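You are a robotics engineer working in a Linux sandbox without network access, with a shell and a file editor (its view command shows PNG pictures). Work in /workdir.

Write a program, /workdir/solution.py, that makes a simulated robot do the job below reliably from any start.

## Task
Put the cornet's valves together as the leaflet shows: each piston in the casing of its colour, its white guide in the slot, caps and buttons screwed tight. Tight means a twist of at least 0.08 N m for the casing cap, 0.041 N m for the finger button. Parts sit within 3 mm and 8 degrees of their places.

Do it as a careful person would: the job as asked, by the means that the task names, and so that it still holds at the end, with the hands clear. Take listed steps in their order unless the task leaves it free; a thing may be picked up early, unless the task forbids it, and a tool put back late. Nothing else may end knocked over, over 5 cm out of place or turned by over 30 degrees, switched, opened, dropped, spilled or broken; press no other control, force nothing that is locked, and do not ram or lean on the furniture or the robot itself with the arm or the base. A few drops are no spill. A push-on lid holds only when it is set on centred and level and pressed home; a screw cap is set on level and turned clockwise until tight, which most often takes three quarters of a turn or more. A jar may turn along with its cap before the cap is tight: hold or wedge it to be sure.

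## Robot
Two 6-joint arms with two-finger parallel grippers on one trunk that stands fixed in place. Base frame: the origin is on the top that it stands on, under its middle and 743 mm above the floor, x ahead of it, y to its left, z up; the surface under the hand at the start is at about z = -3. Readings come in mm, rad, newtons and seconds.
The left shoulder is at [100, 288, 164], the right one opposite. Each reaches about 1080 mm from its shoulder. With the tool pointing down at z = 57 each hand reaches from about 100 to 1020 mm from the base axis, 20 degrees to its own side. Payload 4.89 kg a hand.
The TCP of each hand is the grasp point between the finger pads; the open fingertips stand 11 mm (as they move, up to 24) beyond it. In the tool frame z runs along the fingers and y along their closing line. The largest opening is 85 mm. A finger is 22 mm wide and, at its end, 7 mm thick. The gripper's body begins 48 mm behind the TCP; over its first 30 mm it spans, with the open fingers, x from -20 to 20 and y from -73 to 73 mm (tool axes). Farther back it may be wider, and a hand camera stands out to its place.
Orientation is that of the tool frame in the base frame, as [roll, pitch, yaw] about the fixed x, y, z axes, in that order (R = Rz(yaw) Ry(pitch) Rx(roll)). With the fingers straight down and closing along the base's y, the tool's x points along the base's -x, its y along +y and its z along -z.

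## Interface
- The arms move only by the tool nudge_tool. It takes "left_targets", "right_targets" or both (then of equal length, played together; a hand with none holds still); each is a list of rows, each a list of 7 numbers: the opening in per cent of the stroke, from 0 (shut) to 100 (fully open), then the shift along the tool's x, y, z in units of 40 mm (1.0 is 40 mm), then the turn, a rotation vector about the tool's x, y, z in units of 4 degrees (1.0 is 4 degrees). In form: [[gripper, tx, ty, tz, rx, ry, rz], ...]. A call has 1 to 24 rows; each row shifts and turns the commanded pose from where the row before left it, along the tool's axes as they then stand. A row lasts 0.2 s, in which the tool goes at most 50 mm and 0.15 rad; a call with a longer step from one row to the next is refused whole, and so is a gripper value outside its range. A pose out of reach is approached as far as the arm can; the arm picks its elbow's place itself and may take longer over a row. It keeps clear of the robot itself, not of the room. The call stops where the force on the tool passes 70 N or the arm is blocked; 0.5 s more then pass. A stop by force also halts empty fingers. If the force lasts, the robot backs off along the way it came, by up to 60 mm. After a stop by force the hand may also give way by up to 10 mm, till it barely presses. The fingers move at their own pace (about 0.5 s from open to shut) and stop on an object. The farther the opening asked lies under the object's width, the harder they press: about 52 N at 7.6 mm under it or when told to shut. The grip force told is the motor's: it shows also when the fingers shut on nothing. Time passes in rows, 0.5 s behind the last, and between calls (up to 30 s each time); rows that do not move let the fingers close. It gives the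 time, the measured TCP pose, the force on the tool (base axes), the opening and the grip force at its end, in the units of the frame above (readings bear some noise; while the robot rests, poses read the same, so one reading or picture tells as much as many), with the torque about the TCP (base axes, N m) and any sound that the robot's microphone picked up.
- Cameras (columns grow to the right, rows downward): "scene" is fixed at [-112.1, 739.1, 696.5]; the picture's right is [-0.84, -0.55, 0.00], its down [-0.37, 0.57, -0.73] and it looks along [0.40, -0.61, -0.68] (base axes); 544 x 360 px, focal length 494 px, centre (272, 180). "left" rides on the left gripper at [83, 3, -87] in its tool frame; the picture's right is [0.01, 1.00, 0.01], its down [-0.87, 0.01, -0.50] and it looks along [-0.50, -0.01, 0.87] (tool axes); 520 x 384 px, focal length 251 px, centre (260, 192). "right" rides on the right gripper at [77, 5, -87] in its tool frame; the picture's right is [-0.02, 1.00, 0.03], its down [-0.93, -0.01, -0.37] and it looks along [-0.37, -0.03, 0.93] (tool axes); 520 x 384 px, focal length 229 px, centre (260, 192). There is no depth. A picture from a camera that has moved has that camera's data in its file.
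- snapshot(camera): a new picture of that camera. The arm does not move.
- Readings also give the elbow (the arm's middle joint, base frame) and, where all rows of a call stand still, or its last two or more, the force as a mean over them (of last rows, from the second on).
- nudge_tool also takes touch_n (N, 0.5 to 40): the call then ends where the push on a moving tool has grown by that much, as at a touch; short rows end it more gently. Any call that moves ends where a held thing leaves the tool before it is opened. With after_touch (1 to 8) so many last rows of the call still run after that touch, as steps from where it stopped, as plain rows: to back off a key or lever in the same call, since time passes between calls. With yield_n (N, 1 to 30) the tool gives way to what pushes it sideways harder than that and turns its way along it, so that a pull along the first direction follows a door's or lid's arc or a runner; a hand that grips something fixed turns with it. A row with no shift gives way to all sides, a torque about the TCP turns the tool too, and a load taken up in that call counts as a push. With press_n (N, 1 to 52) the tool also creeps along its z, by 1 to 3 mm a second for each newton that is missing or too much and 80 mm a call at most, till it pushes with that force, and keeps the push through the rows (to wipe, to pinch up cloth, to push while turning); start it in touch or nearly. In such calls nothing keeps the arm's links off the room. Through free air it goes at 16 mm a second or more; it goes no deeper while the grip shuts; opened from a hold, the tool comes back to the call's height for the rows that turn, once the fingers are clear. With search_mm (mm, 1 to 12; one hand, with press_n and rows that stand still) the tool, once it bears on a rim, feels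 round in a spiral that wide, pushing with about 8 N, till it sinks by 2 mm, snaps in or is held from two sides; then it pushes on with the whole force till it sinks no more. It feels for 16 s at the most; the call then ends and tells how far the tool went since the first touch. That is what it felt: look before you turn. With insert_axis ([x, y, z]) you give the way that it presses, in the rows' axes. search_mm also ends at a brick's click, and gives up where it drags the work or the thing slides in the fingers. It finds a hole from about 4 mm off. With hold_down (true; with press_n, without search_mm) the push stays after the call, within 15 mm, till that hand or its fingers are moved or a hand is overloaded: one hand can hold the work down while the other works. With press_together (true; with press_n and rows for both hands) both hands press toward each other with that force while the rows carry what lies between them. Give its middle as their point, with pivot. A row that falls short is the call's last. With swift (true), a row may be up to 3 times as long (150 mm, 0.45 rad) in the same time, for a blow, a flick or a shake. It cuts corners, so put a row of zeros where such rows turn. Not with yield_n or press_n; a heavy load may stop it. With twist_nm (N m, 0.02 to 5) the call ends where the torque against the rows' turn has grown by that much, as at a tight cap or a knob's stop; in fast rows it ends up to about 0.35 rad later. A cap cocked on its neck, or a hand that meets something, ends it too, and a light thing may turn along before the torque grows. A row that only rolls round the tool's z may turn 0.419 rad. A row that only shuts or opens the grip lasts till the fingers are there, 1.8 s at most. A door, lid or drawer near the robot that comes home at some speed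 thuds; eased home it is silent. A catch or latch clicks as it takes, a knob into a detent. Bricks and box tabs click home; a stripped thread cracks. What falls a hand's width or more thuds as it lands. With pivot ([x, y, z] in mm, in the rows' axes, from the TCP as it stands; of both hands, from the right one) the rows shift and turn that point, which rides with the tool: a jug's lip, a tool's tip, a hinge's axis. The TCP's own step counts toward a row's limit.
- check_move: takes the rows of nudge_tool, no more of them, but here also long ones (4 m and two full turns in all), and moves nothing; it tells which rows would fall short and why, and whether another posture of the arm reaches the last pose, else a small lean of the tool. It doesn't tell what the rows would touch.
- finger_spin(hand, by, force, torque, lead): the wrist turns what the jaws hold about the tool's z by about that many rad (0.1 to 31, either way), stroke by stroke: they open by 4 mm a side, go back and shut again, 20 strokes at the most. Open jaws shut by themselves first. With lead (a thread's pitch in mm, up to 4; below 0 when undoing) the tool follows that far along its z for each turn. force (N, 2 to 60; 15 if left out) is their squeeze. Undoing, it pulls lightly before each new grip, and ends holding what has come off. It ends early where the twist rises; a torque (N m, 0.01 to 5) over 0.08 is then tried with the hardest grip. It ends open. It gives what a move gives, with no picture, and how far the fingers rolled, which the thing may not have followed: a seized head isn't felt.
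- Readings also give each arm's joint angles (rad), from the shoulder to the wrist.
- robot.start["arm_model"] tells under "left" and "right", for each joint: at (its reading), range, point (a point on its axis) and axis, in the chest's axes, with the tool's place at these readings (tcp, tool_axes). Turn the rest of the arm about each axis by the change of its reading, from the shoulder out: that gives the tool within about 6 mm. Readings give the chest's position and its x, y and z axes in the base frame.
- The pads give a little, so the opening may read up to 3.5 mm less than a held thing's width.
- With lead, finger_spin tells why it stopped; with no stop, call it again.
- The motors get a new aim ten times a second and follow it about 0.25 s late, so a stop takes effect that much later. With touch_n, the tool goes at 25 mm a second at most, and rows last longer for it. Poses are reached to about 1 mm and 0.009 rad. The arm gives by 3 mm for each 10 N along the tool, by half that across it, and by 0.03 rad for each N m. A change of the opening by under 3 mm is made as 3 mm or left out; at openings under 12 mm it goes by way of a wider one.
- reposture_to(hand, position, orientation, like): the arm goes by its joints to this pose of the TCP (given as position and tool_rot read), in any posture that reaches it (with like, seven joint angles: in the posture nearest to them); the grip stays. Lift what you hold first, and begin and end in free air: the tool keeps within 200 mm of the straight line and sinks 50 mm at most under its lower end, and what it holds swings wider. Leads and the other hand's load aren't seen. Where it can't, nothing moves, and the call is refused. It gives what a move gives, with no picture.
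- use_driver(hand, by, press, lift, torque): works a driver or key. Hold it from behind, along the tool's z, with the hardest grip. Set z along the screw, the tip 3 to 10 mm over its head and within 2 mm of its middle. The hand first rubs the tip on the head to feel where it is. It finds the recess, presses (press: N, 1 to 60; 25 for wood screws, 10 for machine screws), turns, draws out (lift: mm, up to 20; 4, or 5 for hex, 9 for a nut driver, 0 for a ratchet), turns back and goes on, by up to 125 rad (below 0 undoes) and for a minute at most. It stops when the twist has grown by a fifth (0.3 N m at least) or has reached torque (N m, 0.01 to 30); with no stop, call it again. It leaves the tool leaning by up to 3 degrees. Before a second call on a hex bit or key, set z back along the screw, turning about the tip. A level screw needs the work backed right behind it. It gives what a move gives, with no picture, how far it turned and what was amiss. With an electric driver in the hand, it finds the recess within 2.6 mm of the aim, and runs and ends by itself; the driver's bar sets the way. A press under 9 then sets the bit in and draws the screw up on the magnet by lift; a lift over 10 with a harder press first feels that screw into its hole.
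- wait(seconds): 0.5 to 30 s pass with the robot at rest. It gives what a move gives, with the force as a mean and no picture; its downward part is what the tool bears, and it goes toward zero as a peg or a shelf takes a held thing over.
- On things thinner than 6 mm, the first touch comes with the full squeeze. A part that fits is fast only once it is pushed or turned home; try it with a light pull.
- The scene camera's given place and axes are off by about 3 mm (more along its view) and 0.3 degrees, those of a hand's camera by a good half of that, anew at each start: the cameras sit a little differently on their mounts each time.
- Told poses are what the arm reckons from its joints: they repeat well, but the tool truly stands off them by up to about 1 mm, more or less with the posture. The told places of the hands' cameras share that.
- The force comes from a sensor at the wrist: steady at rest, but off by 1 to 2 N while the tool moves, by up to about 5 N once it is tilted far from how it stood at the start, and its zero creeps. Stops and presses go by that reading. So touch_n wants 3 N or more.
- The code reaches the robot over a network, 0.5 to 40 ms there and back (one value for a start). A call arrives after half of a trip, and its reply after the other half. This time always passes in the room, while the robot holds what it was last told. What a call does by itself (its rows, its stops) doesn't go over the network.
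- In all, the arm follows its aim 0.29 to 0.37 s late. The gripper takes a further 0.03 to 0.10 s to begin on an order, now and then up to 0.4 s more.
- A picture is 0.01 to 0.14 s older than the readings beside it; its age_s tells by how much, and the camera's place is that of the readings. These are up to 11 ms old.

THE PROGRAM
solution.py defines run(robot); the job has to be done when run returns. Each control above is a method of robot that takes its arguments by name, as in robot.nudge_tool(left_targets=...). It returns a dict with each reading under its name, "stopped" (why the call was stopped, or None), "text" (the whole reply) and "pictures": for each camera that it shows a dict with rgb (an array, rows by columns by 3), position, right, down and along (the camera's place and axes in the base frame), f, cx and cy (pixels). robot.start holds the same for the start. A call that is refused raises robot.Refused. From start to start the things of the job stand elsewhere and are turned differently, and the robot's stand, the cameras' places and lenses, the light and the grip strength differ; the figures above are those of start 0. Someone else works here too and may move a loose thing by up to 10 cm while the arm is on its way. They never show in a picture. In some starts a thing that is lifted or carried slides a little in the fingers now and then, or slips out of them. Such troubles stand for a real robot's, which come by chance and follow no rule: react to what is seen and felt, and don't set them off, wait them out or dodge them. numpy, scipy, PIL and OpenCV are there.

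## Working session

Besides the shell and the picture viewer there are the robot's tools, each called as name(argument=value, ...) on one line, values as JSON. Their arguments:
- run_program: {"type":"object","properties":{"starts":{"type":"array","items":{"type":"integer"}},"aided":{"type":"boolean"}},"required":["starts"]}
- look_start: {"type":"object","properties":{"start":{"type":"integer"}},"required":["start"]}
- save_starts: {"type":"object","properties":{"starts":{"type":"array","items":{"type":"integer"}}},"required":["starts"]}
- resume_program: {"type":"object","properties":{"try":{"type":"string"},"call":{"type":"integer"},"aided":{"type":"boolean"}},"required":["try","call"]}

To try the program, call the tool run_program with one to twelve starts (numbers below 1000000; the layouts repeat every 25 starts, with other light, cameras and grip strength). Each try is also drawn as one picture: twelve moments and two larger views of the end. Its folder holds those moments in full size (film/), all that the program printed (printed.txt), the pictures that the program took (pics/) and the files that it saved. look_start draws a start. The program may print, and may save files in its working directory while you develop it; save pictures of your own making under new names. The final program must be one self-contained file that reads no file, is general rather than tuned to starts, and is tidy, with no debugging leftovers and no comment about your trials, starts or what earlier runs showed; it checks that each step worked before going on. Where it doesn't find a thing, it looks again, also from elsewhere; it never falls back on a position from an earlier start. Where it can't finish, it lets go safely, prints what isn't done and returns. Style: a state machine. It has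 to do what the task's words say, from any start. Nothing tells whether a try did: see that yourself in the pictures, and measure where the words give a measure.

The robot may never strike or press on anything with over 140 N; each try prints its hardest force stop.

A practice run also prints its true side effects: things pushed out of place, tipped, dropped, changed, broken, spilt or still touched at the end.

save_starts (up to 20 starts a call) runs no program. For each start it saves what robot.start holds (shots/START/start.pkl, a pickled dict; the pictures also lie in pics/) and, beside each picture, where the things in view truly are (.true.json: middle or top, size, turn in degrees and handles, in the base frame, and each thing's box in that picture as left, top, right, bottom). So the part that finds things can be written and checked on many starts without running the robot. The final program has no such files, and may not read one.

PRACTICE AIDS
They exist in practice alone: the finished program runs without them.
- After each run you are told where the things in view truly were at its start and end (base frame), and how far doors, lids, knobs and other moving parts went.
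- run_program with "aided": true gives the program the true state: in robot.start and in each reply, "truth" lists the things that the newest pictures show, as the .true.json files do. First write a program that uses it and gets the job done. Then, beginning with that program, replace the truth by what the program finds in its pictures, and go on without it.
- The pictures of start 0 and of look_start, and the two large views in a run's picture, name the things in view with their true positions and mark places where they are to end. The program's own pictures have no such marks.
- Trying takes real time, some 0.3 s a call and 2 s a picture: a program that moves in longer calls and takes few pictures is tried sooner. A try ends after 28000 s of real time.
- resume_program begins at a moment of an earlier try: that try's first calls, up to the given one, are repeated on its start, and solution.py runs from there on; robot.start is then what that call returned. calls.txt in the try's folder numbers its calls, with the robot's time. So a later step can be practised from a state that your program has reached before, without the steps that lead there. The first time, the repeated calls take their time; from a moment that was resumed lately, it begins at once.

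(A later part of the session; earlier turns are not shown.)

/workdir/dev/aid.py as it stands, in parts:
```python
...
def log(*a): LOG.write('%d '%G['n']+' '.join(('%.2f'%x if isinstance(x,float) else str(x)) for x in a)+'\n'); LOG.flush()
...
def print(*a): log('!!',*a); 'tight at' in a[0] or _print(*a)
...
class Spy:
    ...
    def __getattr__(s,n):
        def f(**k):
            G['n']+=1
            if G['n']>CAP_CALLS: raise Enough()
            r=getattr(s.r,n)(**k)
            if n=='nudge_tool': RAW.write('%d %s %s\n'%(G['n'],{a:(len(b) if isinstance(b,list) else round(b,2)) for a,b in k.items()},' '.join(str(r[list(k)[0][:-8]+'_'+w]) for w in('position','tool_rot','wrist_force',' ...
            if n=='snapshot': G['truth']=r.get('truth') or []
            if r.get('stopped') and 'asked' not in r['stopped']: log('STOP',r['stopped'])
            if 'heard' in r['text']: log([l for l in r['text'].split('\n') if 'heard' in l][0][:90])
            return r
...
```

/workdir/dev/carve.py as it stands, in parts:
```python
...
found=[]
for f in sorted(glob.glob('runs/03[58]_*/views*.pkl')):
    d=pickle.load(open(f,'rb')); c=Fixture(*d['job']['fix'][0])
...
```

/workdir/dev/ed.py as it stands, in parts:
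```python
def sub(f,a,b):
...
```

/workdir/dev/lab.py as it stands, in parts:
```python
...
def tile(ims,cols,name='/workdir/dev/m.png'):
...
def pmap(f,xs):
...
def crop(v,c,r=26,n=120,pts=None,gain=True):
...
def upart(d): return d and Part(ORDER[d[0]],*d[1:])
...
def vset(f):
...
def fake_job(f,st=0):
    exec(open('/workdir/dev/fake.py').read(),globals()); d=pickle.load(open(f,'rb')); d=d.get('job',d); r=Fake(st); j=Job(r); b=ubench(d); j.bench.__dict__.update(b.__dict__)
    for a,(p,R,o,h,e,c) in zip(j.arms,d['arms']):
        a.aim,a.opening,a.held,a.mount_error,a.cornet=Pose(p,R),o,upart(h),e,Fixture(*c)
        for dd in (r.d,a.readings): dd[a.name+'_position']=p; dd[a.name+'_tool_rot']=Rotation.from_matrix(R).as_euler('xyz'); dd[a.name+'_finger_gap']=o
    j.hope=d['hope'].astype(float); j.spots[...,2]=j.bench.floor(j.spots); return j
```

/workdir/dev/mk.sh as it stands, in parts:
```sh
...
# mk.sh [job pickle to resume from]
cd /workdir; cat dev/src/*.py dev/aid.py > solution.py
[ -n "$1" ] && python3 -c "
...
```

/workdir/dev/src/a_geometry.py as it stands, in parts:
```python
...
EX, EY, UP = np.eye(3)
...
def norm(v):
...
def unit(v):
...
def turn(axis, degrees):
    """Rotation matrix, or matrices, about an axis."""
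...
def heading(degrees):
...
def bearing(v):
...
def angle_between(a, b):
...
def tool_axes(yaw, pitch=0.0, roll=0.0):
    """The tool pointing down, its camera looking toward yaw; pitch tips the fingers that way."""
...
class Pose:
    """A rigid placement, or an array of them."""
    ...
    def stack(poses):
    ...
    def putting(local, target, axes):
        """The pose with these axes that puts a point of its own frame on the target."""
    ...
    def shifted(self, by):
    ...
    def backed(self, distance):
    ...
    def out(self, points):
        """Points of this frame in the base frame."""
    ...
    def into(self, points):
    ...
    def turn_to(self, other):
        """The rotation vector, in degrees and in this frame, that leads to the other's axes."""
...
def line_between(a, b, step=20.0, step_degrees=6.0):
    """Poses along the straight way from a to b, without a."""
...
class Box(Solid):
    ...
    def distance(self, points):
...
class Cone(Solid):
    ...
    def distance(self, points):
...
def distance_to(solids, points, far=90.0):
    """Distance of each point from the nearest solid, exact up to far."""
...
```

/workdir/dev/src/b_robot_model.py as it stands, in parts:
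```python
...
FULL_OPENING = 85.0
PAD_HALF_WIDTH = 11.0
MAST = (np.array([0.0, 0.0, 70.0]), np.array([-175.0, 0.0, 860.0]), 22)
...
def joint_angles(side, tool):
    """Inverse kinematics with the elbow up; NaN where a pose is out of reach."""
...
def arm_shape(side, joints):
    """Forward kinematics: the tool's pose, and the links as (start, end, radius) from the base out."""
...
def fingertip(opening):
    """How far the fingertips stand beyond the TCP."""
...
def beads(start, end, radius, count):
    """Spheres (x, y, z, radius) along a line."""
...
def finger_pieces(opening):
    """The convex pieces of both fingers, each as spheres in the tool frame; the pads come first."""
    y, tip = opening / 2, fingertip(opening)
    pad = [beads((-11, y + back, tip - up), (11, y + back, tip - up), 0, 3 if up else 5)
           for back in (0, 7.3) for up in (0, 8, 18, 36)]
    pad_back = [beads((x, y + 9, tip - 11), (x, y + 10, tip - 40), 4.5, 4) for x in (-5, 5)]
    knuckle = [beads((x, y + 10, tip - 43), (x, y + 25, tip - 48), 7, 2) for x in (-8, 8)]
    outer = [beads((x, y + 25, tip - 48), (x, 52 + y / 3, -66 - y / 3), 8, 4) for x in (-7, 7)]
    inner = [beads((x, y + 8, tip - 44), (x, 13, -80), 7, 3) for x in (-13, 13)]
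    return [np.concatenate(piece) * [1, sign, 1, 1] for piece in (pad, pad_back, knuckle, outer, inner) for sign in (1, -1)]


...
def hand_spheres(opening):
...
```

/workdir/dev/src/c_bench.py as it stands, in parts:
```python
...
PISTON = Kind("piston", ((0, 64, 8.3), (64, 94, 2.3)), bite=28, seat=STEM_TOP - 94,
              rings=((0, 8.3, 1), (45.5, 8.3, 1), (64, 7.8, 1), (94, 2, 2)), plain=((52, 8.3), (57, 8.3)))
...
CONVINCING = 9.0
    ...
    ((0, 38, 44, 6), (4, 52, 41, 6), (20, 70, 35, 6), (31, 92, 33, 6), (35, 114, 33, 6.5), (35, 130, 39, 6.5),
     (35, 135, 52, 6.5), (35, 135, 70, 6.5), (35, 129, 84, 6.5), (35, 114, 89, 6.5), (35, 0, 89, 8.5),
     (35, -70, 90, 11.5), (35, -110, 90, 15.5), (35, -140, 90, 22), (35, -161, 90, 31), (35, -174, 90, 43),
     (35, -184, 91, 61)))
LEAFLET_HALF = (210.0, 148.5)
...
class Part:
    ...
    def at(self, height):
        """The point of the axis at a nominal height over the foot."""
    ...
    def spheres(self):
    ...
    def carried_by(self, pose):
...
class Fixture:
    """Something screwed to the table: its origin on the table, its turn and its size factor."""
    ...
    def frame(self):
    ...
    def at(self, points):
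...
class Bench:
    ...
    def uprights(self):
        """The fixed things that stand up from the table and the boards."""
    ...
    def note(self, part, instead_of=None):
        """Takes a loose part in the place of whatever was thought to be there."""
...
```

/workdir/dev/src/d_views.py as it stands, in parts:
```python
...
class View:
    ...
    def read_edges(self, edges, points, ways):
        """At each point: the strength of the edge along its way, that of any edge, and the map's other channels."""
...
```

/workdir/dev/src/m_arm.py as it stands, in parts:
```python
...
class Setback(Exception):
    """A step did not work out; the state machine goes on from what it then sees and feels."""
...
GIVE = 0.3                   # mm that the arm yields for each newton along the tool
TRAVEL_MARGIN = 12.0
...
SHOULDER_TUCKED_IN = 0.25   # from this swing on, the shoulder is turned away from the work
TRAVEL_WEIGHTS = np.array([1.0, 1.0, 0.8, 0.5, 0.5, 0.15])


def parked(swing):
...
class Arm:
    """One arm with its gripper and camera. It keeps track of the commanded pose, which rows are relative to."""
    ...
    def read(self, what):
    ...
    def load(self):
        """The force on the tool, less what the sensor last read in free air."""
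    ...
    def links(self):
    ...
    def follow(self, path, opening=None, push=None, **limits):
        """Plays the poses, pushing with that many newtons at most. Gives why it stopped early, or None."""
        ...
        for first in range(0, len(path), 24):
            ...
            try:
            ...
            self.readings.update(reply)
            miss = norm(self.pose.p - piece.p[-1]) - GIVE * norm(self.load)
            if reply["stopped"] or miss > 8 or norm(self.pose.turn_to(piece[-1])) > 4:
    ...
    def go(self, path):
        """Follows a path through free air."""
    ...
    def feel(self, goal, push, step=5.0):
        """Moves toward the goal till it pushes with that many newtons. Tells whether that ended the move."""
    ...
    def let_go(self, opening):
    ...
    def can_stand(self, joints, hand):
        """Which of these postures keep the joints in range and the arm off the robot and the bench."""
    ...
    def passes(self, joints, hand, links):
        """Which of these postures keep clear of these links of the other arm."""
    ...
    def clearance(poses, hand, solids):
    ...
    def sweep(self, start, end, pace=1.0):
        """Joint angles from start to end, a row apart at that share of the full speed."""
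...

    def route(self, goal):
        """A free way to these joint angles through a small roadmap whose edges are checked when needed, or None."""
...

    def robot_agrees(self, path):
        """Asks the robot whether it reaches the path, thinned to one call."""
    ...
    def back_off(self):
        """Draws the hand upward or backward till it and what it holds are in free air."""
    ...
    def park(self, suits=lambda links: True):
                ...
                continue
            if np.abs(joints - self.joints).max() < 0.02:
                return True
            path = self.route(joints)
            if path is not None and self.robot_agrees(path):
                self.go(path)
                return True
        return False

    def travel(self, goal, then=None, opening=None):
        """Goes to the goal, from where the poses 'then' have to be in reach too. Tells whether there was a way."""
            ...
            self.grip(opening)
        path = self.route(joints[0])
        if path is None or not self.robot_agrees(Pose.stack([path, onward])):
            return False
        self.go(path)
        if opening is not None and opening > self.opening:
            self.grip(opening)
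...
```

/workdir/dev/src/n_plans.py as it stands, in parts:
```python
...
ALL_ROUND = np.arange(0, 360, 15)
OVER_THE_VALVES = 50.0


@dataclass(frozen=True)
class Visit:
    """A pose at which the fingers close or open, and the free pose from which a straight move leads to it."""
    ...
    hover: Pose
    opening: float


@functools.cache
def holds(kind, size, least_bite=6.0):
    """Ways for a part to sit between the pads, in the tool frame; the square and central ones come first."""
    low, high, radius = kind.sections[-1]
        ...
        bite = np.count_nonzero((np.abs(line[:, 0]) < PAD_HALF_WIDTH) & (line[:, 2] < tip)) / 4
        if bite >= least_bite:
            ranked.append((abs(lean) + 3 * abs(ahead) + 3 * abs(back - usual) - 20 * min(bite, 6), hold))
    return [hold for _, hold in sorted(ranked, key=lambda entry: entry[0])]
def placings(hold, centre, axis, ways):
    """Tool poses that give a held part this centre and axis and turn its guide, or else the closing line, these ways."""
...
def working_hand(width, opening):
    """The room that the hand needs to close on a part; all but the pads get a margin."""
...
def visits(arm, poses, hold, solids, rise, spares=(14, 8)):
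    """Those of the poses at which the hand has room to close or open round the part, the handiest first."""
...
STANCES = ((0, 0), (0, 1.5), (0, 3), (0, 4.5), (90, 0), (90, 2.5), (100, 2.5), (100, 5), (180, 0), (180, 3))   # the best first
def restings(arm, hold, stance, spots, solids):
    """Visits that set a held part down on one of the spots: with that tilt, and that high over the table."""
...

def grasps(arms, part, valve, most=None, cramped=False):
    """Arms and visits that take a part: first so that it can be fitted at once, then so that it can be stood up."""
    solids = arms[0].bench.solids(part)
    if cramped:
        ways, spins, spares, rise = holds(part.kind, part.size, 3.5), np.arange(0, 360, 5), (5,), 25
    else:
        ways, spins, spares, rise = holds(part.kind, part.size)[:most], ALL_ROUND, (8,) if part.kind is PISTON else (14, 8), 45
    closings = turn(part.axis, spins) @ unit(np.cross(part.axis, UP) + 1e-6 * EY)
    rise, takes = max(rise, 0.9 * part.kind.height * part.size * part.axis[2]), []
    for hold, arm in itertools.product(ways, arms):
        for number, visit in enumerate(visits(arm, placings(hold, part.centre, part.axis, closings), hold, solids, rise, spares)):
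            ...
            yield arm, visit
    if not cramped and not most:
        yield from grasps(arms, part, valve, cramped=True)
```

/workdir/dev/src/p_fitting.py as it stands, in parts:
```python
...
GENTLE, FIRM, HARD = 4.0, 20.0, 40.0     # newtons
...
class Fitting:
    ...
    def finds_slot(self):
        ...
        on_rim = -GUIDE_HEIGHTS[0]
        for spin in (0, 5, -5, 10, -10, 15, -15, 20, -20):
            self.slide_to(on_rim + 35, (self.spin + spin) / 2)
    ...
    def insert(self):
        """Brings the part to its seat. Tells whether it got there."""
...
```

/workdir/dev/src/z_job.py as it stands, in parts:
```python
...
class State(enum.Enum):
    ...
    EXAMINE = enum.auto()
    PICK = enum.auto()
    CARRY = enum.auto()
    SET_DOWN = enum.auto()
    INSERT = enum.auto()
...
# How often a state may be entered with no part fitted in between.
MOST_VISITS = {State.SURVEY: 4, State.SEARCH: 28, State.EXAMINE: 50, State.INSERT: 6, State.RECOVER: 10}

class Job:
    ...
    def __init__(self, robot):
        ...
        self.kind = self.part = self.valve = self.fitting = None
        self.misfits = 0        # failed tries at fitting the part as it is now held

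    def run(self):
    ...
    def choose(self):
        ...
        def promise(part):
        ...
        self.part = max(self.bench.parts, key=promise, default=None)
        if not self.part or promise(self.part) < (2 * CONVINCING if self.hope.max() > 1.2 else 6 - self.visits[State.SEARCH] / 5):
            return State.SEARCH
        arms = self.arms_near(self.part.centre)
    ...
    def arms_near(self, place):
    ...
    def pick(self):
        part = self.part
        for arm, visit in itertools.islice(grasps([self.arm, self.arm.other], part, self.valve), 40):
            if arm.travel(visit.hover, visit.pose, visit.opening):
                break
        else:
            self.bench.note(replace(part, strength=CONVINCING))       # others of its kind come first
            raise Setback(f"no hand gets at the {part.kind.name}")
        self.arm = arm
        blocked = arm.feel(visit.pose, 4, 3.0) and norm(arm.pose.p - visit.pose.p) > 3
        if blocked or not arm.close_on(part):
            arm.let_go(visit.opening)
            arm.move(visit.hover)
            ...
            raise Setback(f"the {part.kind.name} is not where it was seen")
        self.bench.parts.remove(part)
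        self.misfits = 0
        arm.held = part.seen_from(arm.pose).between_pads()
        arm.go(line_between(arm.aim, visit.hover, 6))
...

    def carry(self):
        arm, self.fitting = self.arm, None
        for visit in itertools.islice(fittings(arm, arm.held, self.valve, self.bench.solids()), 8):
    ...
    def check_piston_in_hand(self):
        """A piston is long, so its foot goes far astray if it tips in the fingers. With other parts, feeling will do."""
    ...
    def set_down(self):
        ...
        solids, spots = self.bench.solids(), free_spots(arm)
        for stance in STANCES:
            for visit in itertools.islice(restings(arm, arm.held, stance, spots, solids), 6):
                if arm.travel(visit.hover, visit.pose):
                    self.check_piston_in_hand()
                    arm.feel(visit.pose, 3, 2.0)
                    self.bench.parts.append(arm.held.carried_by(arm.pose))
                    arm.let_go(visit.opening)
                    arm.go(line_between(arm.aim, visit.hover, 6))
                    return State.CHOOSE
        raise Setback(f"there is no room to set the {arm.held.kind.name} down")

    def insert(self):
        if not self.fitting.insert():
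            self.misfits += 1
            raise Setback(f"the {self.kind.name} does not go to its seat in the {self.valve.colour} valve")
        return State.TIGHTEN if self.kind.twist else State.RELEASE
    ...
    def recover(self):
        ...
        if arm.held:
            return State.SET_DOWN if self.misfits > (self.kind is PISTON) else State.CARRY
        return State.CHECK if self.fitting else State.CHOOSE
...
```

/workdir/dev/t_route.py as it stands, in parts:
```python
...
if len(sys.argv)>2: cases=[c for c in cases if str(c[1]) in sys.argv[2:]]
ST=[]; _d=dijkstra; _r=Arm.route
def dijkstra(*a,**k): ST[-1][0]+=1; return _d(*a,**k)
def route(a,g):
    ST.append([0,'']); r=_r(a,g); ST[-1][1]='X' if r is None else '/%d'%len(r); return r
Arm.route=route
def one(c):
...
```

```bash
cd /workdir && cat dev/ed.py; python3 - <<'E'
exec(open('dev/ed.py').read())
f='dev/src/m_arm.py'; s=open(f).read()
a=s.index('    def route(self, goal):'); b=s.index('    def robot_agrees')
s=s[:a]+'''    def roadmap(self, goal, hand, solids):
        """Postures to pass through on the way to a pose, the present one and the goal's first, and the hand's room at each."""
        ends, rng = Pose.stack([self.aim, goal]), np.random.default_rng(0)
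        stops = [ends] + [ends.shifted(rise * UP) for rise in (30, 70, 130, 200, 280, 360)] + [ends.backed(50), ends.backed(120)]
        stops.append(Pose(rng.uniform((180, -400, 240), (600, 400, 480), (40, 3)), tool_axes(rng.uniform(-170, 170, 40))))
        for back in np.linspace(15, 110, 24):
            lean = Rotation.from_rotvec(rng.normal(0, 0.003 * back, 3)).as_matrix()
            stops.append(Pose(ends.backed(back).p + rng.normal(0, 0.1 * back, 3), ends.R @ lean))
        stops = Pose.stack(stops)
        nodes, margins = joint_angles(self.side, stops), self.clearance(stops, hand, solids)
        usable = self.can_stand(nodes, hand) & (margins > TRAVEL_MARGIN)
        usable[usable] = self.passes(nodes[usable], hand, self.other.links())
        usable[:2] = True
        return nodes[usable], np.minimum(margins[usable] - 1.5, TRAVEL_MARGIN)

    def routes(self, goal):
        """Free ways to a pose, the shortest first. The roadmap's edges are checked only when a way leads along them."""
        hand, solids = self.hand(self.gap, self.held), self.bench.solids()
        nodes, margins = self.roadmap(goal, hand, solids)
        costs = norm((nodes[:, None] - nodes) * TRAVEL_WEIGHTS) + 0.05

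        def has_room(joints):
            return self.can_stand(joints, hand).all() and self.passes(joints, hand, self.other.links()).all()

        @functools.cache
        def is_free(a, b):
            joints = np.linspace(nodes[a], nodes[b], 3 * len(self.sweep(nodes[a], nodes[b])))[1:]
            return (self.clearance(arm_shape(self.side, joints)[0], hand, solids).min() > min(margins[a], margins[b])
                    and has_room(joints[norm((joints - nodes[0]) * TRAVEL_WEIGHTS) > getaway]))

        getaway = 0 if has_room(nodes[:1]) else 0.06
        for _ in range(250):
            before, chain = dijkstra(costs, indices=1, return_predecessors=True)[1], [0]
            if before[0] < 0:
                return
            while chain[-1] != 1:
                chain.append(before[chain[-1]])
            edges = sorted(zip(chain, chain[1:]), key=min)
            struck = next((edge for edge in edges if not is_free(*edge)), None)
            if not struck:
                legs = [self.sweep(nodes[a], nodes[b], np.clip(margins[[a, b]].min() / 8, 0.3, 1)) for a, b in zip(chain, chain[1:])]
                yield arm_shape(self.side, np.concatenate([leg[1:] for leg in legs]))[0]
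                struck = max(edges, key=costs.item)
            costs[struck] = costs[struck[::-1]] = 0
            costs[struck, :] += DETOUR * (costs[struck, :] > 0)

    def go_round(self, onward):
        """Goes to the first of these poses, if the robot too finds the way and the other poses in reach."""
        for path in itertools.islice(self.routes(onward[0]), 5):
            if self.robot_agrees(Pose.stack([path, onward])):
                self.go(path)
                return True
        return False

'''+s[b:]
open(f,'w').write(s)
sub('m_','''            if np.abs(joints - self.joints).max() < 0.02:
                return True
            path = self.route(joints)
            if path is not None and self.robot_agrees(path):
                self.go(path)
                return True
''','''            if np.abs(joints - self.joints).max() < 0.02 or self.go_round(arm_shape(self.side, joints[None])[0]):
                return True
''')
sub('m_','''        path = self.route(joints[0])
        if path is None or not self.robot_agrees(Pose.stack([path, onward])):
            return False
        self.go(path)
''','''        if not self.go_round(onward):
            return False
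''')
sub('m_','''TRAVEL_WEIGHTS = np.array([1.0, 1.0, 0.8, 0.5, 0.5, 0.15])
''','''TRAVEL_WEIGHTS = np.array([1.0, 1.0, 0.8, 0.5, 0.5, 0.15])
DETOUR = 0.3                # what a posture costs more each time that a way through it was found blocked
''')
s=open('dev/t_route.py').read()
s=s.replace('''_r=Arm.route
''','''_r=Arm.routes; DETOUR=float(os.environ.get('D',DETOUR))
''').replace('''    ST.append([0,'']); r=_r(a,g); ST[-1][1]='X' if r is None else '/%d'%len(r); return r
Arm.route=route''','''    ST.append([0,'X'])
    for r in _r(a,g): ST[-1][1]='/%d'%len(r); yield r
Arm.routes=route''')
open('dev/t_route.py','w').write(s)
E
for D in 0.1 0.3 1; do D=$D OMP_NUM_THREADS=1 python3 dev/t_route.py '038_*' 738 863 873 233 ; done
```

```text
def sub(f,a,b):
    import glob
    f=glob.glob('/workdir/dev/src/'+f+'*')[0] if '/' not in f else f
    s=open(f).read(); assert s.count(a)==1,(f,a,s.count(a)); open(f,'w').write(s.replace(a,b))
038_start36 738 button T0 l 40/31 | |SD 114/35 7s 
038_start40 863 button T180 r 15/42 | |SD 52/18 9s 
038_start42 873 button T0 r 2/18 6/23 | |SD 95/28 13s 
038_start49 233 spring T90 r 2/7 | |SD 62/43 17s 
4 cases
038_start36 738 button T0 l 36/31 | |SD 114/38 7s 
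038_start40 863 button T180 r 15/42 | |SD 40/18 9s 
038_start42 873 button T0 r 2/18 6/23 | |SD 93/28 13s 
038_start49 233 spring T90 r 2/7 | |SD 70/51 18s 
4 cases
038_start36 738 button T0 l 36/31 | |SD 101/35 7s 
038_start40 863 button T180 r 15/42 | |SD 40/18 9s 
038_start42 873 button T0 r 2/18 6/23 | |SD 108/28 13s 
038_start49 233 spring T90 r 2/7 | |SD 71/51 17s 
4 cases
```

```bash
cd /workdir; OMP_NUM_THREADS=1 timeout 570 python3 dev/t_route.py '03[58]_*' | cut -c1-150
```

```text
035_start30 735 button T0 r 14/21 | |SD 11/7 8s 
035_start30 584 cap T26 r 13/37 | |SD 18/32 10s 
035_start30 913 button T90 r 19/17 | |SD 11/20 8s 
035_start30 962 button T50 r 1/26 1/22 | |SD 1/39 10s 
035_start30 994 button T90 r 1/33 | |SD 1/11 13s 
035_start30 1025 button T90 r 1/23 | |SD 1/25 11s 
035_start34 440 cap T0 l 1/15 1/28 | |SD 121/58 7s 
035_start34 800 button T0 r 25/17 | |SD 4/10 9s 
035_start62 594 cap T0 r 6/21 | |SD 11/6 9s 
035_start52 888 button T90 r 1/25 | |SD 112/66 16s 
035_start62 915 button T180 r 48/39 | |SD 116/47 11s 
035_start62 948 button T48 l 1/19 1/33 | |SD 46/34 12s 
038_start25 855 button T0 r 23/22 | |SD 129/29 11s 
038_start36 738 button T0 l 36/31 | |SD 114/38 8s 
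038_start40 863 button T180 r 15/42 | |SD 40/18 10s 
038_start40 902 button T180 r 1/21 | |SD 1/22 19s 
038_start40 931 button T90 r 20/19 | |SD 6/17 12s 
038_start41 767 button T0 l 1/19 5/29 | |SD 42/18 10s 
038_start41 870 button T0 l 1/23 5/26 | |SD 30/19 11s 
038_start42 873 button T0 r 2/18 6/23 | |SD 93/28 14s 
038_start46 1359 button T180 l 1/15 4/30 | |SD 92/45 11s 
038_start46 1391 button T90 r 1/28 | |SD 27/48 7s 
038_start46 971 button T180 r  30s  !!!! no hand gets at the button
038_start49 274 spring T90 r 1/21 | |SD 4/15 10s 
038_start49 233 spring T90 r 2/7 | |SD 70/51 19s 
038_start49 718 cap T25 l 1/23 6/24 | |SD 46/25 12s 
038_start49 1229 button T0 r  43s  !!!! no hand gets at the button
038_start49 1257 button T0 r  43s  !!!! no hand gets at the button
038_start49 1285 button T0 r  43s  !!!! no hand gets at the button
038_start49 1314 button T0 r  43s  !!!! no hand gets at the button
038_start49 1342 button T0 r  42s  !!!! no hand gets at the button
038_start49 1371 button T0 r  43s  !!!! no hand gets at the button
038_start49 1400 button T0 r  43s  !!!! no hand gets at the button
038_start49 1428 button T0 r  43s  !!!! no hand gets at the button
038_start49 1457 button T0 r  43s  !!!! no hand gets at the button
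038_start49 1486 button T0 r  42s  !!!! no hand gets at the button
038_start49 1515 button T0 r  41s  !!!! no hand gets at the button
234 cases
```

```bash
cd /workdir && cat > /tmp/b.py <<'E'
exec(open('/workdir/dev/lab.py').read())
def one(c):
    d,n=c; j=fake_job('runs/%s/views%04d.pkl'%c); b=j.bench; p=upart(pickle.load(open('/tmp/part_%s_%d.pkl'%c,'rb'))); b.note(p); so=b.solids(p)
    o='%s %s\n'%(c,b.cornet.frame.into(p.centre)/b.size); R=[]
    cl=turn(p.axis,np.arange(0,360,3))@unit(np.cross(p.axis,UP)+1e-6*EY)
    h=np.concatenate([*finger_pieces(p.width),hand_spheres(p.width+4)])
    for hold in holds(p.kind,p.size,3.5):
        P=placings(hold,p.centre,p.axis,cl)
        if P.R[0,2,2]>-.1: continue
        g=Arm.clearance(P,h,so)
        for a in j.arms:
            I=np.where(g>0)[0]
            if len(I):
                ok=a.can_stand(joint_angles(a.side,P[I]),h)
                for i in I[ok]: R.append((g[i],a.name,hold,P[i]))
    R.sort(key=lambda r:-r[0]); seen=set()
    for g,a,hold,P in R:
        k=(a,round(hold.tilt))
        if k in seen: continue
        seen.add(k); ds=np.array([(s.distance(P.out(h[:,:3]))-h[:,3]).min() for s in so])
        o+=' %.1f %s T%.0f c%s bearing %.0f pitch %.0f limit %s %s path %.1f\n'%(g,a,hold.tilt,hold.centre,bearing(P.R[:,2]),angle_between(P.R[:,2],-UP),np.argsort(ds)[:3],np.sort(ds)[:3],Arm.clearance(line_between(P,P.backed(25),3),h,so).min())
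    print(o)
pmap(one,[('038_start46',971),('038_start49',1229)])
E
OMP_NUM_THREADS=1 python3 /tmp/b.py; sed -n '/^950/,/^1004/p' runs/038_start46/log.txt | cut -c1-140; awk '$1>=975 && $1<=983' runs/038_start46/raw.txt | cut -c1-170; grep -n "^ *2[14]\b" dev/layouts.txt | cut -c1-600
```

```text
('038_start46', 971) [  16.12 -190.29    6.7 ]
 1.3 right T60 c[-6.6   0.   22.66] bearing 102 pitch 60 limit [71 49  0] [1.27 1.75 1.85] path -0.6
 0.9 left T50 c[-6.88  0.   22.26] bearing 90 pitch 50 limit [49  0  1] [0.95 1.93 2.48] path -0.7
 0.6 left T40 c[ 7.22  0.   22.72] bearing 84 pitch 40 limit [49  1  0] [0.59 1.21 2.7 ] path -1.3

('038_start49', 1229) [ 14.02 -87.76  17.81]

950 CHOOSE button green button[ 256.  -206.9    0.9] T178 s9
950 EXAMINE right t1783 cpu108 mem442
971   views right 4 [ 256.  -206.9    0.9] | true finger button [ 0.  -1.1  0.1] T180 Y-24.0
971   rec button[ 255.4 -207.4    0.3] T178 s20 | true finger button [ 0.6 -0.6  0.7] T180 Y-24.0
971 PICK right t1818 cpu115 mem442
980   close False 12.80 17.13 0.0 [-1.3  1.4  0.6]
982 !! Setback: the button is not where it was seen.
982 RECOVER left t1866 cpu142 mem442
983 CHOOSE button green button[ 255.4 -207.4    0.3] T180 s20
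983 EXAMINE right t1867 cpu142 mem442
1004   views right 4 [ 255.4 -207.4    0.3] | true valve spring [-20.4 163.4  41.7] T0 Y-89.0
976 {'left_targets': 24} [322.4, -235.3, 153.1] [-2.986, -0.567, 1.372] [-2.1, 0.8, 0.4] [-0.12, -0.3, -0.23] 0.0 None
977 {'left_targets': 4} [255.0, -239.2, 38.2] [-3.131, -0.862, 1.48] [-1.6, 1.2, 0.2] [-0.1, -0.22, -0.27] 0.0 None
978 {'left_targets': 3} [255.0, -239.2, 38.1] [-3.131, -0.86, 1.48] [-1.4, 0.9, 0.1] [-0.05, -0.2, -0.24] 22.1 None
979 {'left_targets': 9, 'touch_n': 3.85} [256.0, -219.8, 20.7] [-3.141, -0.871, 1.482] [-1.2, 1.4, 0.4] [-0.14, -0.18, -0.26] 22.1 None
980 {'left_targets': 3} [256.0, -219.7, 20.6] [-3.141, -0.871, 1.482] [-1.3, 1.4, 0.6] [-0.17, -0.19, -0.27] 12.8 None
981 {'left_targets': 3} [256.0, -219.7, 20.5] [-3.141, -0.871, 1.482] [-1.3, 1.2, 0.5] [-0.13, -0.17, -0.27] 22.1 None
982 {'left_targets': 2} [253.3, -234.8, 33.4] [-3.141, -0.871, 1.482] [-2.0, 1.2, 0.1] [-0.07, -0.26, -0.36] 22.1 None
983 {'left_targets': 2} [253.0, -236.9, 34.7] [-3.141, -0.871, 1.484] [-1.5, 1.5, 0.2] [-0.12, -0.2, -0.31] 22.1 None
22:21: | S (200,325,1) (225,370,-7) (383,57,-7) | C (126,-288,-7) (331,35,-7) (445,-264,-7) | B (256,-210,-7)T180 (257,-401,-7) (347,-389,-7)
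25:24: | S (218,399,-10)T90 (340,-36,-7) (394,300,-7) | C (188,-184,-9)T27 (397,-46,-7) (418,-185,-7) | B (152,-242,-7) (233,-52,5) (333,-346,-7)
```

```bash
cd /workdir && sed -i 's/g>0)/g>-3)/; s/\[(.038_start46.,971),/[/' /tmp/b.py && OMP_NUM_THREADS=1 python3 /tmp/b.py; cat > /tmp/c.py <<'E'
exec(open('/workdir/dev/lab.py').read())
ims=[]; found=[]
for f in sorted(glob.glob('runs/03[58]_*/views*.pkl')):
    d=pickle.load(open(f,'rb')); c=Fixture(*d['job']['fix'][0]); q=c.at((35,-183,90))
    for i,v in enumerate(d['views']):
        p=np.array(v['pic']['position']); s=q-p
        if norm(s)<300 and unit(s)@v['pic']['along']>.85 and unit(s)[1]>.4: found.append((norm(s),f,i))
W=[]
for n,f,i in sorted(found)[:40]:
    V,_,b=vset(f); W.append((V[i],b.cornet,{s:V[i].edges(s) for s in(2,.7)}))
A=np.radians(np.arange(0,360,3)); C=np.c_[np.cos(A),0*A,np.sin(A)]; T=np.c_[-np.sin(A),0*A,np.cos(A)]
def sc(x,s):
    t=0
    for v,c,E in W:
        a,b,*_=v.read_edges(E[s],c.at(x[:3]+x[3]*C),T@c.frame.R.T); t+=(a-.5*b).mean()
    return -t/len(W)
from scipy.optimize import minimize
for x in ([35,-183,91,58.],[35,-181,89,54.]):
  x=np.array(x)
  for s in(2,.7): r=minimize(sc,x,args=(s,),method='Nelder-Mead',options=dict(initial_simplex=np.r_[[x],x+1.5*np.eye(4)],xatol=.05)); x=r.x; print(len(W),x,r.fun)
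for v,c,E in W[::5][:6]: ims.append(crop(v,c.at(x[:3]),80,320,c.at(x[:3]+x[3]*np.r_[C,C@turn(EY,1),C@turn(EY,2)])))
tile(ims,3)
E
OMP_NUM_THREADS=1 python3 /tmp/c.py
```

```text
('038_start49', 1229) [ 14.02 -87.76  17.81]
 -1.0 left T120 c[-2.37  0.   26.22] bearing -150 pitch 60 limit [9 1 8] [-1.04 -1.02  0.11] path 0.1
 -1.0 right T120 c[-2.37  0.   26.22] bearing -150 pitch 60 limit [9 1 8] [-1.04 -1.02  0.11] path 0.1
 -2.1 left T130 c[-0.09  0.   26.61] bearing -153 pitch 50 limit [ 9  1 44] [-2.07 -1.45 -0.39] path -1.2
 -2.1 right T130 c[-0.09  0.   26.61] bearing -153 pitch 50 limit [ 9  1 44] [-2.07 -1.45 -0.39] path -1.2

23 [  36.38 -183.17   88.89   60.09] -0.14309366047382355
23 [  36.61 -183.43   88.86   60.29] -0.18851661682128906
23 [  36.36 -183.15   88.89   60.12] -0.1430935561656952
23 [  36.59 -183.44   88.88   60.3 ] -0.1885189414024353
```

View /workdir/dev/m.png

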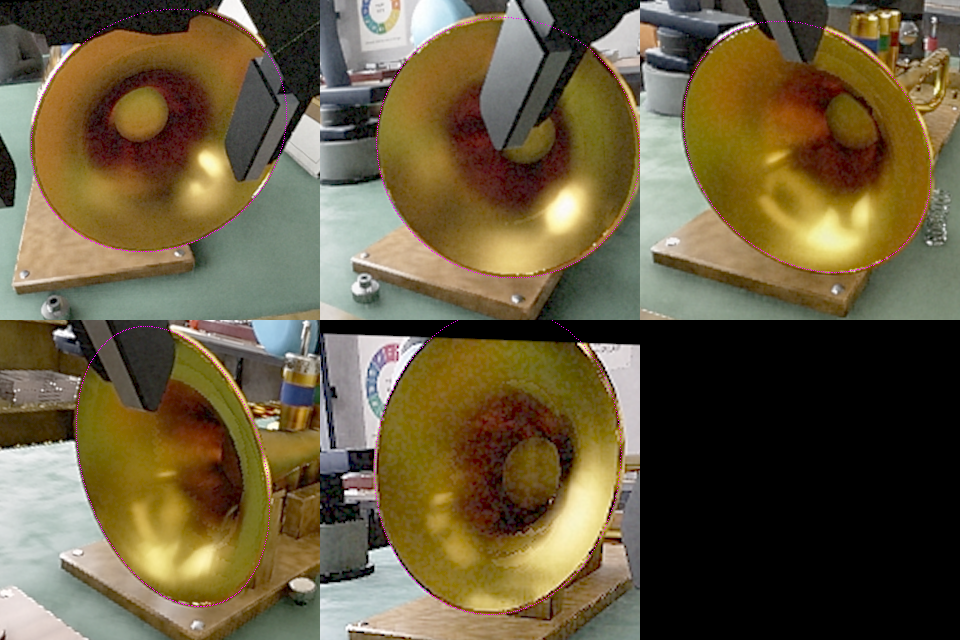

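```bash
cd /workdir && grep -n "def \|^class " dev/src/a_geometry.py | tr '\n' ';' | cut -c1-1500; sed -n '/^def turn/,/^def axes_round/p;/def putting/,/^$/p;/^def distance_to(/,/^$/p' dev/src/a_geometry.py; python3 - <<'E'
exec(open('dev/ed.py').read())
sub('c_','''(35, 135, 52, 6.5), (35, 135, 70, 6.5), (35, 129, 84, 6.5), (35, 114, 89, 6.5), (35, 0, 89, 8.5),
     (35, -70, 90, 11.5), (35, -110, 90, 15.5), (35, -140, 90, 22), (35, -161, 90, 31), (35, -174, 90, 43),
     (35, -184, 91, 61)))''','''(36, 135, 52, 6.5), (36, 135, 70, 6.5), (36, 129, 84, 6.5), (36, 114, 89, 6.5), (36, 0, 89, 8.5),
     (36, -70, 89, 11.5), (36, -110, 89, 15.5), (36, -140, 89, 22), (36, -161, 89, 31), (36, -174, 89, 43),
     (36, -184, 89, 61)))''')
# plans
sub('n_','def holds(kind, size, least_bite=6.0):','def holds(kind, size):')
sub('n_','''        if bite >= least_bite:
            ranked.append((abs(lean) + 3 * abs(ahead) + 3 * abs(back - usual) - 20 * min(bite, 6), hold))''','''        if bite >= 6:
            ranked.append((abs(lean) + 3 * abs(ahead) + 3 * abs(back - usual), hold))''')
sub('n_','def grasps(arms, part, valve, most=None, cramped=False):','def grasps(arms, part, valve, most=None):')
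sub('n_','''    solids = arms[0].bench.solids(part)
    if cramped:
        ways, spins, spares, rise = holds(part.kind, part.size, 3.5), np.arange(0, 360, 5), (5,), 25
    else:
        ways, spins, spares, rise = holds(part.kind, part.size)[:most], ALL_ROUND, (8,) if part.kind is PISTON else (14, 8), 45
    closings = turn(part.axis, spins) @ unit(np.cross(part.axis, UP) + 1e-6 * EY)
    rise, takes = max(rise, 0.9 * part.kind.height * part.size * part.axis[2]), []
    for hold, arm in itertools.product(ways, arms):''','''    solids, spares = arms[0].bench.solids(part), (8,) if part.kind is PISTON else (14, 8)
    closings = turn(part.axis, ALL_ROUND) @ unit(np.cross(part.axis, UP) + 1e-6 * EY)
    rise, takes = max(45, 0.9 * part.kind.height * part.size * part.axis[2]), []
    for hold, arm in itertools.product(holds(part.kind, part.size)[:most], arms):''')
sub('n_','''    if not cramped and not most:
        yield from grasps(arms, part, valve, cramped=True)
''','''

def rakings(arms, part):
    """Arms, visits of the shut fingertips behind a part or else on top of it, and shifts that bring it into the open."""
    bench, outline, hand = arms[0].bench, part.spheres()[:, :3], working_hand(0, 0)
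    solids, floor = bench.solids(part), bench.floor(part.centre)
    yaw, lean, roll = np.array(list(itertools.product(ALL_ROUND, (10, 25, 40, 50, 60), (0, 90, 180, 270)))).T
    axes = turn(heading(yaw), lean) @ tool_axes(yaw + roll)
    lowest_edge = -np.sign(axes[:, 2].round(3)) * (PAD_HALF_WIDTH, PAD_THICKNESS, fingertip(0))

    def openness(way):
        return distance_to(bench.uprights(), part.centre + RAKE_STROKE * way + np.outer((0, 30, 60, 90), UP), 60.0).sum()

    for on_top, way in itertools.product((False, True), sorted(heading(ALL_ROUND), key=openness, reverse=True)[:12]):
        shifts = np.linspace(0, RAKE_STROKE * way, 9)
        if distance_to(solids, outline + shifts[2:, None] + 3 * UP).min() < 0 or (bench.floor(part.centre + shifts) < floor).any():
            continue
        behind = 0 if on_top else 14 + np.max((part.centre - outline) @ way)
        start = np.r_[(part.centre - behind * way)[:2], outline[:, 2].max() if on_top else floor + 4.5]
        poses = Pose.putting(lowest_edge, start, axes)
        room = np.min([Arm.clearance(poses.shifted(shift), hand, solids) for shift in shifts]
                      + [Arm.clearance(poses.shifted(4 * UP).backed(back), hand, solids + part.solids) for back in (0, 10, 20, 30)], 0)
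        for arm in arms:
            usable = (room > 1) & arm.can_stand(joint_angles(arm.side, poses.shifted(shifts[-1])), hand)
            for pose in poses[usable][np.argsort(-room[usable])[:3]].shifted(4 * UP):
                yield arm, Visit(pose, pose.backed(30), 0), shifts[-1]
''')
sub('n_','''OVER_THE_VALVES = 50.0
''','''OVER_THE_VALVES = 50.0
RAKE_STROKE = 45.0
''')
sub('b_','PAD_HALF_WIDTH = 11.0','PAD_HALF_WIDTH, PAD_THICKNESS = 11.0, 7.3')
sub('b_','''    pad = [beads((-11, y + back, tip - up), (11, y + back, tip - up), 0, 3 if up else 5)
           for back in (0, 7.3) for up''','''    pad = [beads((-PAD_HALF_WIDTH, y + back, tip - up), (PAD_HALF_WIDTH, y + back, tip - up), 0, 3 if up else 5)
           for back in (0, PAD_THICKNESS) for up''')
sub('m_','- GIVE * norm(self.load)','- 2 * GIVE * norm(self.load)')
sub('p_','(0, 5, -5, 10, -10, 15, -15, 20, -20)','(0, 6, -6, 12, -12, 18, -18, 24, -24)')
# job
sub('z_','''    PICK = enum.auto()
''','''    PICK = enum.auto()
    RAKE = enum.auto()
''')
sub('z_','''        self.misfits = 0        # failed tries at fitting the part as it is now held
''','''        self.picks = []         # the visits made to take a part, since the last one was fitted
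        self.tries = 0          # at fitting the part as it is now held
''')
sub('z_','''        if not self.part or promise(self.part) < (2 * CONVINCING if self.hope.max() > 1.2 else 6 - self.visits[State.SEARCH] / 5):
''','''        searches, missed = self.visits[State.SEARCH], self.hope.max() > 1.2
        if not self.part or promise(self.part) < max(6 - searches / 5, missed * 2 * (CONVINCING - searches)):
''')
sub('z_','''        part = self.part
        for arm, visit in itertools.islice(grasps([self.arm, self.arm.other], part, self.valve), 40):
            if arm.travel(visit.hover, visit.pose, visit.opening):
                break
        else:
            self.bench.note(replace(part, strength=CONVINCING))       # others of its kind come first
            raise Setback(f"no hand gets at the {part.kind.name}")
        self.arm = arm
''','''        part = self.part
        untried = ((arm, visit) for arm, visit in grasps([self.arm, self.arm.other], part, self.valve)
                   if not any(map(visit.is_like, self.picks[-5:])))
        for arm, visit in itertools.islice(untried, 40):
            if arm.travel(visit.hover, visit.pose, visit.opening):
                break
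        else:
            return State.RAKE
        self.arm, self.tries = arm, 0
        self.picks.append(visit)
''')
sub('z_','''        self.bench.parts.remove(part)
        self.misfits = 0
''','''        self.bench.parts.remove(part)
''')
sub('z_','''    def carry(self):
''','''    def rake(self):
        """Draws a part that no hand gets at out of its corner."""
        part = self.part
        for self.arm, visit, shift in itertools.islice(rakings(self.arms_near(part.centre), part), 30):
            if self.arm.travel(visit.hover, visit.pose, visit.opening):
                if not self.arm.feel(visit.pose, GENTLE, 3.0):
                    self.arm.feel(visit.pose.shifted(-7 * UP), GENTLE, 0.5)
                    self.arm.feel(self.arm.aim.shifted(shift - 0.7 * UP), FIRM / 2, 2.0)
                self.bench.note(replace(part, centre=part.centre + 0.7 * shift, strength=2 * CONVINCING, examined=False), part)
                self.arm.back_off()
                return State.CHOOSE
        self.bench.note(replace(part, strength=CONVINCING))       # others of its kind come first
        self.picks.clear()
        raise Setback(f"no hand gets at the {part.kind.name}")

    def carry(self):
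''')
sub('z_','''        for stance in STANCES:
            for visit in itertools.islice(restings(arm, arm.held, stance, spots, solids), 6):
                if arm.travel(visit.hover, visit.pose):
                    self.check_piston_in_hand()
                    arm.feel(visit.pose, 3, 2.0)
                    self.bench.parts.append(arm.held.carried_by(arm.pose))
                    arm.let_go(visit.opening)
                    arm.go(line_between(arm.aim, visit.hover, 6))
                    return State.CHOOSE
''','''        offers = [itertools.islice(restings(arm, arm.held, stance, spots, solids), 6) for stance in STANCES]
        for visit in itertools.chain(*offers, self.picks[-1:]):
            if arm.travel(visit.hover, visit.pose):
                self.check_piston_in_hand()
                arm.feel(visit.pose, 3, 2.0)
                self.bench.parts.append(arm.held.carried_by(arm.pose))
                arm.let_go(visit.opening)
                arm.go(line_between(arm.aim, visit.hover, 6))
                return State.CHOOSE
''')
sub('z_','''        if not self.fitting.insert():
            self.misfits += 1
''','''        self.tries += 1
        if not self.fitting.insert():
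''')
sub('z_','''            self.misfits += 1
''','')
sub('z_','self.misfits >','self.tries >')
sub('z_','State.EXAMINE: 50, State.INSERT: 6, State.RECOVER: 10}','State.EXAMINE: 50, State.RAKE: 6, State.INSERT: 7, State.RECOVER: 12}')
sub('n_','''    opening: float

''','''    opening: float

    def is_like(self, other):
        return norm(self.pose.p - other.pose.p) < 10 and norm(self.pose.turn_to(other.pose)) < 12

''')
sub('dev/aid.py',"            if n=='snapshot':","            if n=='check_move' and 'fall short' in r['text']: log('DISAGREE',r['text'][:420].replace('\\n',' '))\n            if n=='snapshot':")
E
cat > /tmp/b.py <<'E'
exec(open('/workdir/dev/lab.py').read())
def one(c):
    d,n=c; j=fake_job('runs/%s/views%04d.pkl'%c); b=j.bench; p=upart(pickle.load(open('/tmp/part_%s_%d.pkl'%c,'rb'))); b.note(p); o=str(c)+'\n'; t0=time.time()
    for a,v,s in itertools.islice(rakings(j.arms_near(p.centre),p),0,18,3):
        o+='%s %s bearing %.0f lean %.0f y%.1f shift %.0f t%.0f\n'%(a.name,v.pose.out([0,0,24.7])-p.centre,bearing(v.pose.R[:,2]),angle_between(v.pose.R[:,2],-UP),v.pose.R[2,1],bearing(s),time.time()-t0)
    j.part=p; print(o,j.rake())
pmap(one,[('038_start46',971),('038_start49',1229)])
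E
OMP_NUM_THREADS=1 python3 /tmp/b.py
```

```text
27:def norm(v):;31:def dot(a, b):;35:def unit(v):;40:def wrap(degrees):;44:def turn(axis, degrees):;50:def heading(degrees):;55:def bearing(v):;59:def angle_between(a, b):;63:def across(axis):;69:def axes_round(axis, way):;75:def tool_axes(yaw, pitch=0.0, roll=0.0):;81:class Pose:;86:    def __getitem__(self, index):;89:    def __len__(self):;93:    def stack(poses):;98:    def putting(local, target, axes):;103:    def shifted(self, by):;106:    def backed(self, distance):;109:    def out(self, points):;114:    def into(self, points):;117:    def turn_to(self, other):;121:    def toward(self, other, share):;126:def line_between(a, b, step=20.0, step_degrees=6.0):;132:class Solid:;136:    def bounds(self):;140:class Box(Solid):;141:    def __init__(self, frame, low, high):;147:    def distance(self, points):;152:class Cone(Solid):;155:    def __init__(self, start, end, radius, end_radius=None):;164:    def distance(self, points):;173:def distance_to(solids, points, far=90.0):;187:def distance_to_segment(points, start, end):;193:def maximise(score, mean, spread, rounds=8, samples=200):;
def turn(axis, degrees):
    """Rotation matrix, or matrices, about an axis."""
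    vector = np.radians(degrees)[..., None] * np.asarray(axis, float)
    return Rotation.from_rotvec(vector.reshape(-1, 3)).as_matrix().reshape(*vector.shape, 3)


def heading(degrees):
    angle = np.radians(degrees)
    return np.stack([np.cos(angle), np.sin(angle), 0 * angle], -1)


def bearing(v):
    return np.degrees(np.arctan2(v[..., 1], v[..., 0]))


def angle_between(a, b):
    return np.degrees(np.arccos(np.clip(dot(unit(a), unit(b)), -1, 1)))


def across(axis):
    """Two unit vectors at right angles to an axis and to each other."""
    first = unit(np.cross(axis, [0.31, 0.52, 0.43]))
    return first, np.cross(axis, first)


def axes_round(axis, way):
    def putting(local, target, axes):
        """The pose with these axes that puts a point of its own frame on the target."""
        p = target - np.einsum("...ij,...j", axes, np.asarray(local, float))
        return Pose(p, np.broadcast_to(axes, (*p.shape, 3)).copy())

def distance_to(solids, points, far=90.0):
    """Distance of each point from the nearest solid, exact up to far."""
    flat = points.reshape(-1, 3)
    x, y, z = np.ascontiguousarray(flat.T)
    nearest = np.full(len(flat), far)
    bounds = np.reshape([solid.bounds for solid in solids], (-1, 2, 3)) + [[-far], [far]]
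    in_range = ((bounds[:, 0] < flat.max(0, initial=-np.inf)) & (bounds[:, 1] > flat.min(0, initial=np.inf))).all(-1)
    for solid, (low, high) in itertools.compress(zip(solids, bounds), in_range):
        near = np.flatnonzero((z < high[2]) & (z > low[2]) & (x > low[0]) & (x < high[0]) & (y > low[1]) & (y < high[1]))
        if len(near):
            nearest[near] = np.minimum(nearest[near], solid.distance(flat[near]))
    return nearest.reshape(points.shape[:-1])
multiprocessing.pool.RemoteTraceback: 
"""
Traceback (most recent call last):
  File "/tmp/b.py", line 6, in one
    j.part=p; print(o,j.rake())
                      ~~~~~~^^
  File "/workdir/dev/src/z_job.py", line 236, in rake
    raise Setback(f"no hand gets at the {part.kind.name}")
Setback: no hand gets at the button
"""

The above exception was the direct cause of the following exception:

Traceback (most recent call last):
  File "/tmp/b.py", line 7, in <module>
    pmap(one,[('038_start46',971),('038_start49',1229)])
    ~~~~^^^^^^^^^^^^^^^^^^^^^^^^^^^^^^^^^^^^^^^^^^^^^^^^
  File "<string>", line 22, in pmap
Setback: no hand gets at the button
```

```bash
cd /workdir && cat > /tmp/b2.py <<'E'
exec(open('/workdir/dev/lab.py').read())
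src=open('dev/src/n_plans.py').read(); src=src[src.index('def rakings'):].replace("        for arm in arms:\n","        k=room.argmax(); O.append('%d %4.0f room %.1f n%d lean %d yaw %d roll %d stand %s'%(on_top,bearing(way),room[k],(room>1).sum(),lean[k],yaw[k],roll[k],[int(((room>1)&a.can_stand(joint_angles(a.side, poses.shifted(shifts[-1])), hand)).sum()) for a in arms]))\n        for arm in arms:\n"); exec(src)
O=[]
def one(c):
    d,n=c; j=fake_job('runs/%s/views%04d.pkl'%c); b=j.bench; p=upart(pickle.load(open('/tmp/part_%s_%d.pkl'%c,'rb'))); b.note(p); t0=time.time()
    L=list(rakings(j.arms_near(p.centre),p)); print(c,len(L),time.time()-t0,'\n'+'\n'.join(O))
pmap(one,[('038_start46',971),('038_start49',1229)])
E
OMP_NUM_THREADS=1 python3 /tmp/b2.py
```

```text
('038_start46', 971) 0 13.71640658378601 
0  -30 room -2.8 n0 lean 60 yaw 0 roll 270 stand [0, 0]
0 -150 room -4.3 n0 lean 60 yaw 0 roll 270 stand [0, 0]
0  -15 room -0.8 n0 lean 60 yaw 345 roll 270 stand [0, 0]
0 -165 room -4.1 n0 lean 60 yaw 0 roll 270 stand [0, 0]
1  -30 room -0.5 n0 lean 60 yaw 15 roll 0 stand [0, 0]
1 -150 room 0.2 n0 lean 60 yaw 0 roll 270 stand [0, 0]
1  -15 room 0.0 n0 lean 60 yaw 15 roll 0 stand [0, 0]
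1 -165 room 0.2 n0 lean 60 yaw 0 roll 270 stand [0, 0]
('038_start49', 1229) 0 56.49400067329407 
0   30 room -14.3 n0 lean 60 yaw 285 roll 90 stand [0, 0]
0   15 room -14.2 n0 lean 60 yaw 285 roll 90 stand [0, 0]
0    0 room -14.9 n0 lean 60 yaw 105 roll 90 stand [0, 0]
0 -105 room -11.7 n0 lean 60 yaw 120 roll 90 stand [0, 0]
0   45 room -13.9 n0 lean 60 yaw 285 roll 90 stand [0, 0]
0 -120 room -13.2 n0 lean 50 yaw 270 roll 90 stand [0, 0]
0  165 room -10.6 n0 lean 60 yaw 105 roll 90 stand [0, 0]
0  150 room -9.5 n0 lean 60 yaw 105 roll 270 stand [0, 0]
0  180 room -14.4 n0 lean 60 yaw 270 roll 270 stand [0, 0]
0 -165 room -14.1 n0 lean 60 yaw 285 roll 90 stand [0, 0]
0 -135 room -13.9 n0 lean 60 yaw 285 roll 90 stand [0, 0]
1   30 room -8.2 n0 lean 60 yaw 105 roll 90 stand [0, 0]
1   15 room -8.2 n0 lean 60 yaw 105 roll 90 stand [0, 0]
1    0 room -8.2 n0 lean 60 yaw 105 roll 90 stand [0, 0]
1 -105 room -11.1 n0 lean 60 yaw 255 roll 270 stand [0, 0]
1   45 room -8.2 n0 lean 60 yaw 105 roll 90 stand [0, 0]
1 -120 room -10.1 n0 lean 60 yaw 270 roll 90 stand [0, 0]
1  165 room -10.6 n0 lean 60 yaw 285 roll 90 stand [0, 0]
1  150 room -11.2 n0 lean 60 yaw 285 roll 270 stand [0, 0]
1  180 room -11.7 n0 lean 50 yaw 270 roll 270 stand [0, 0]
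1 -165 room -10.7 n0 lean 60 yaw 270 roll 270 stand [0, 0]
1 -135 room -10.9 n0 lean 60 yaw 270 roll 90 stand [0, 0]
```

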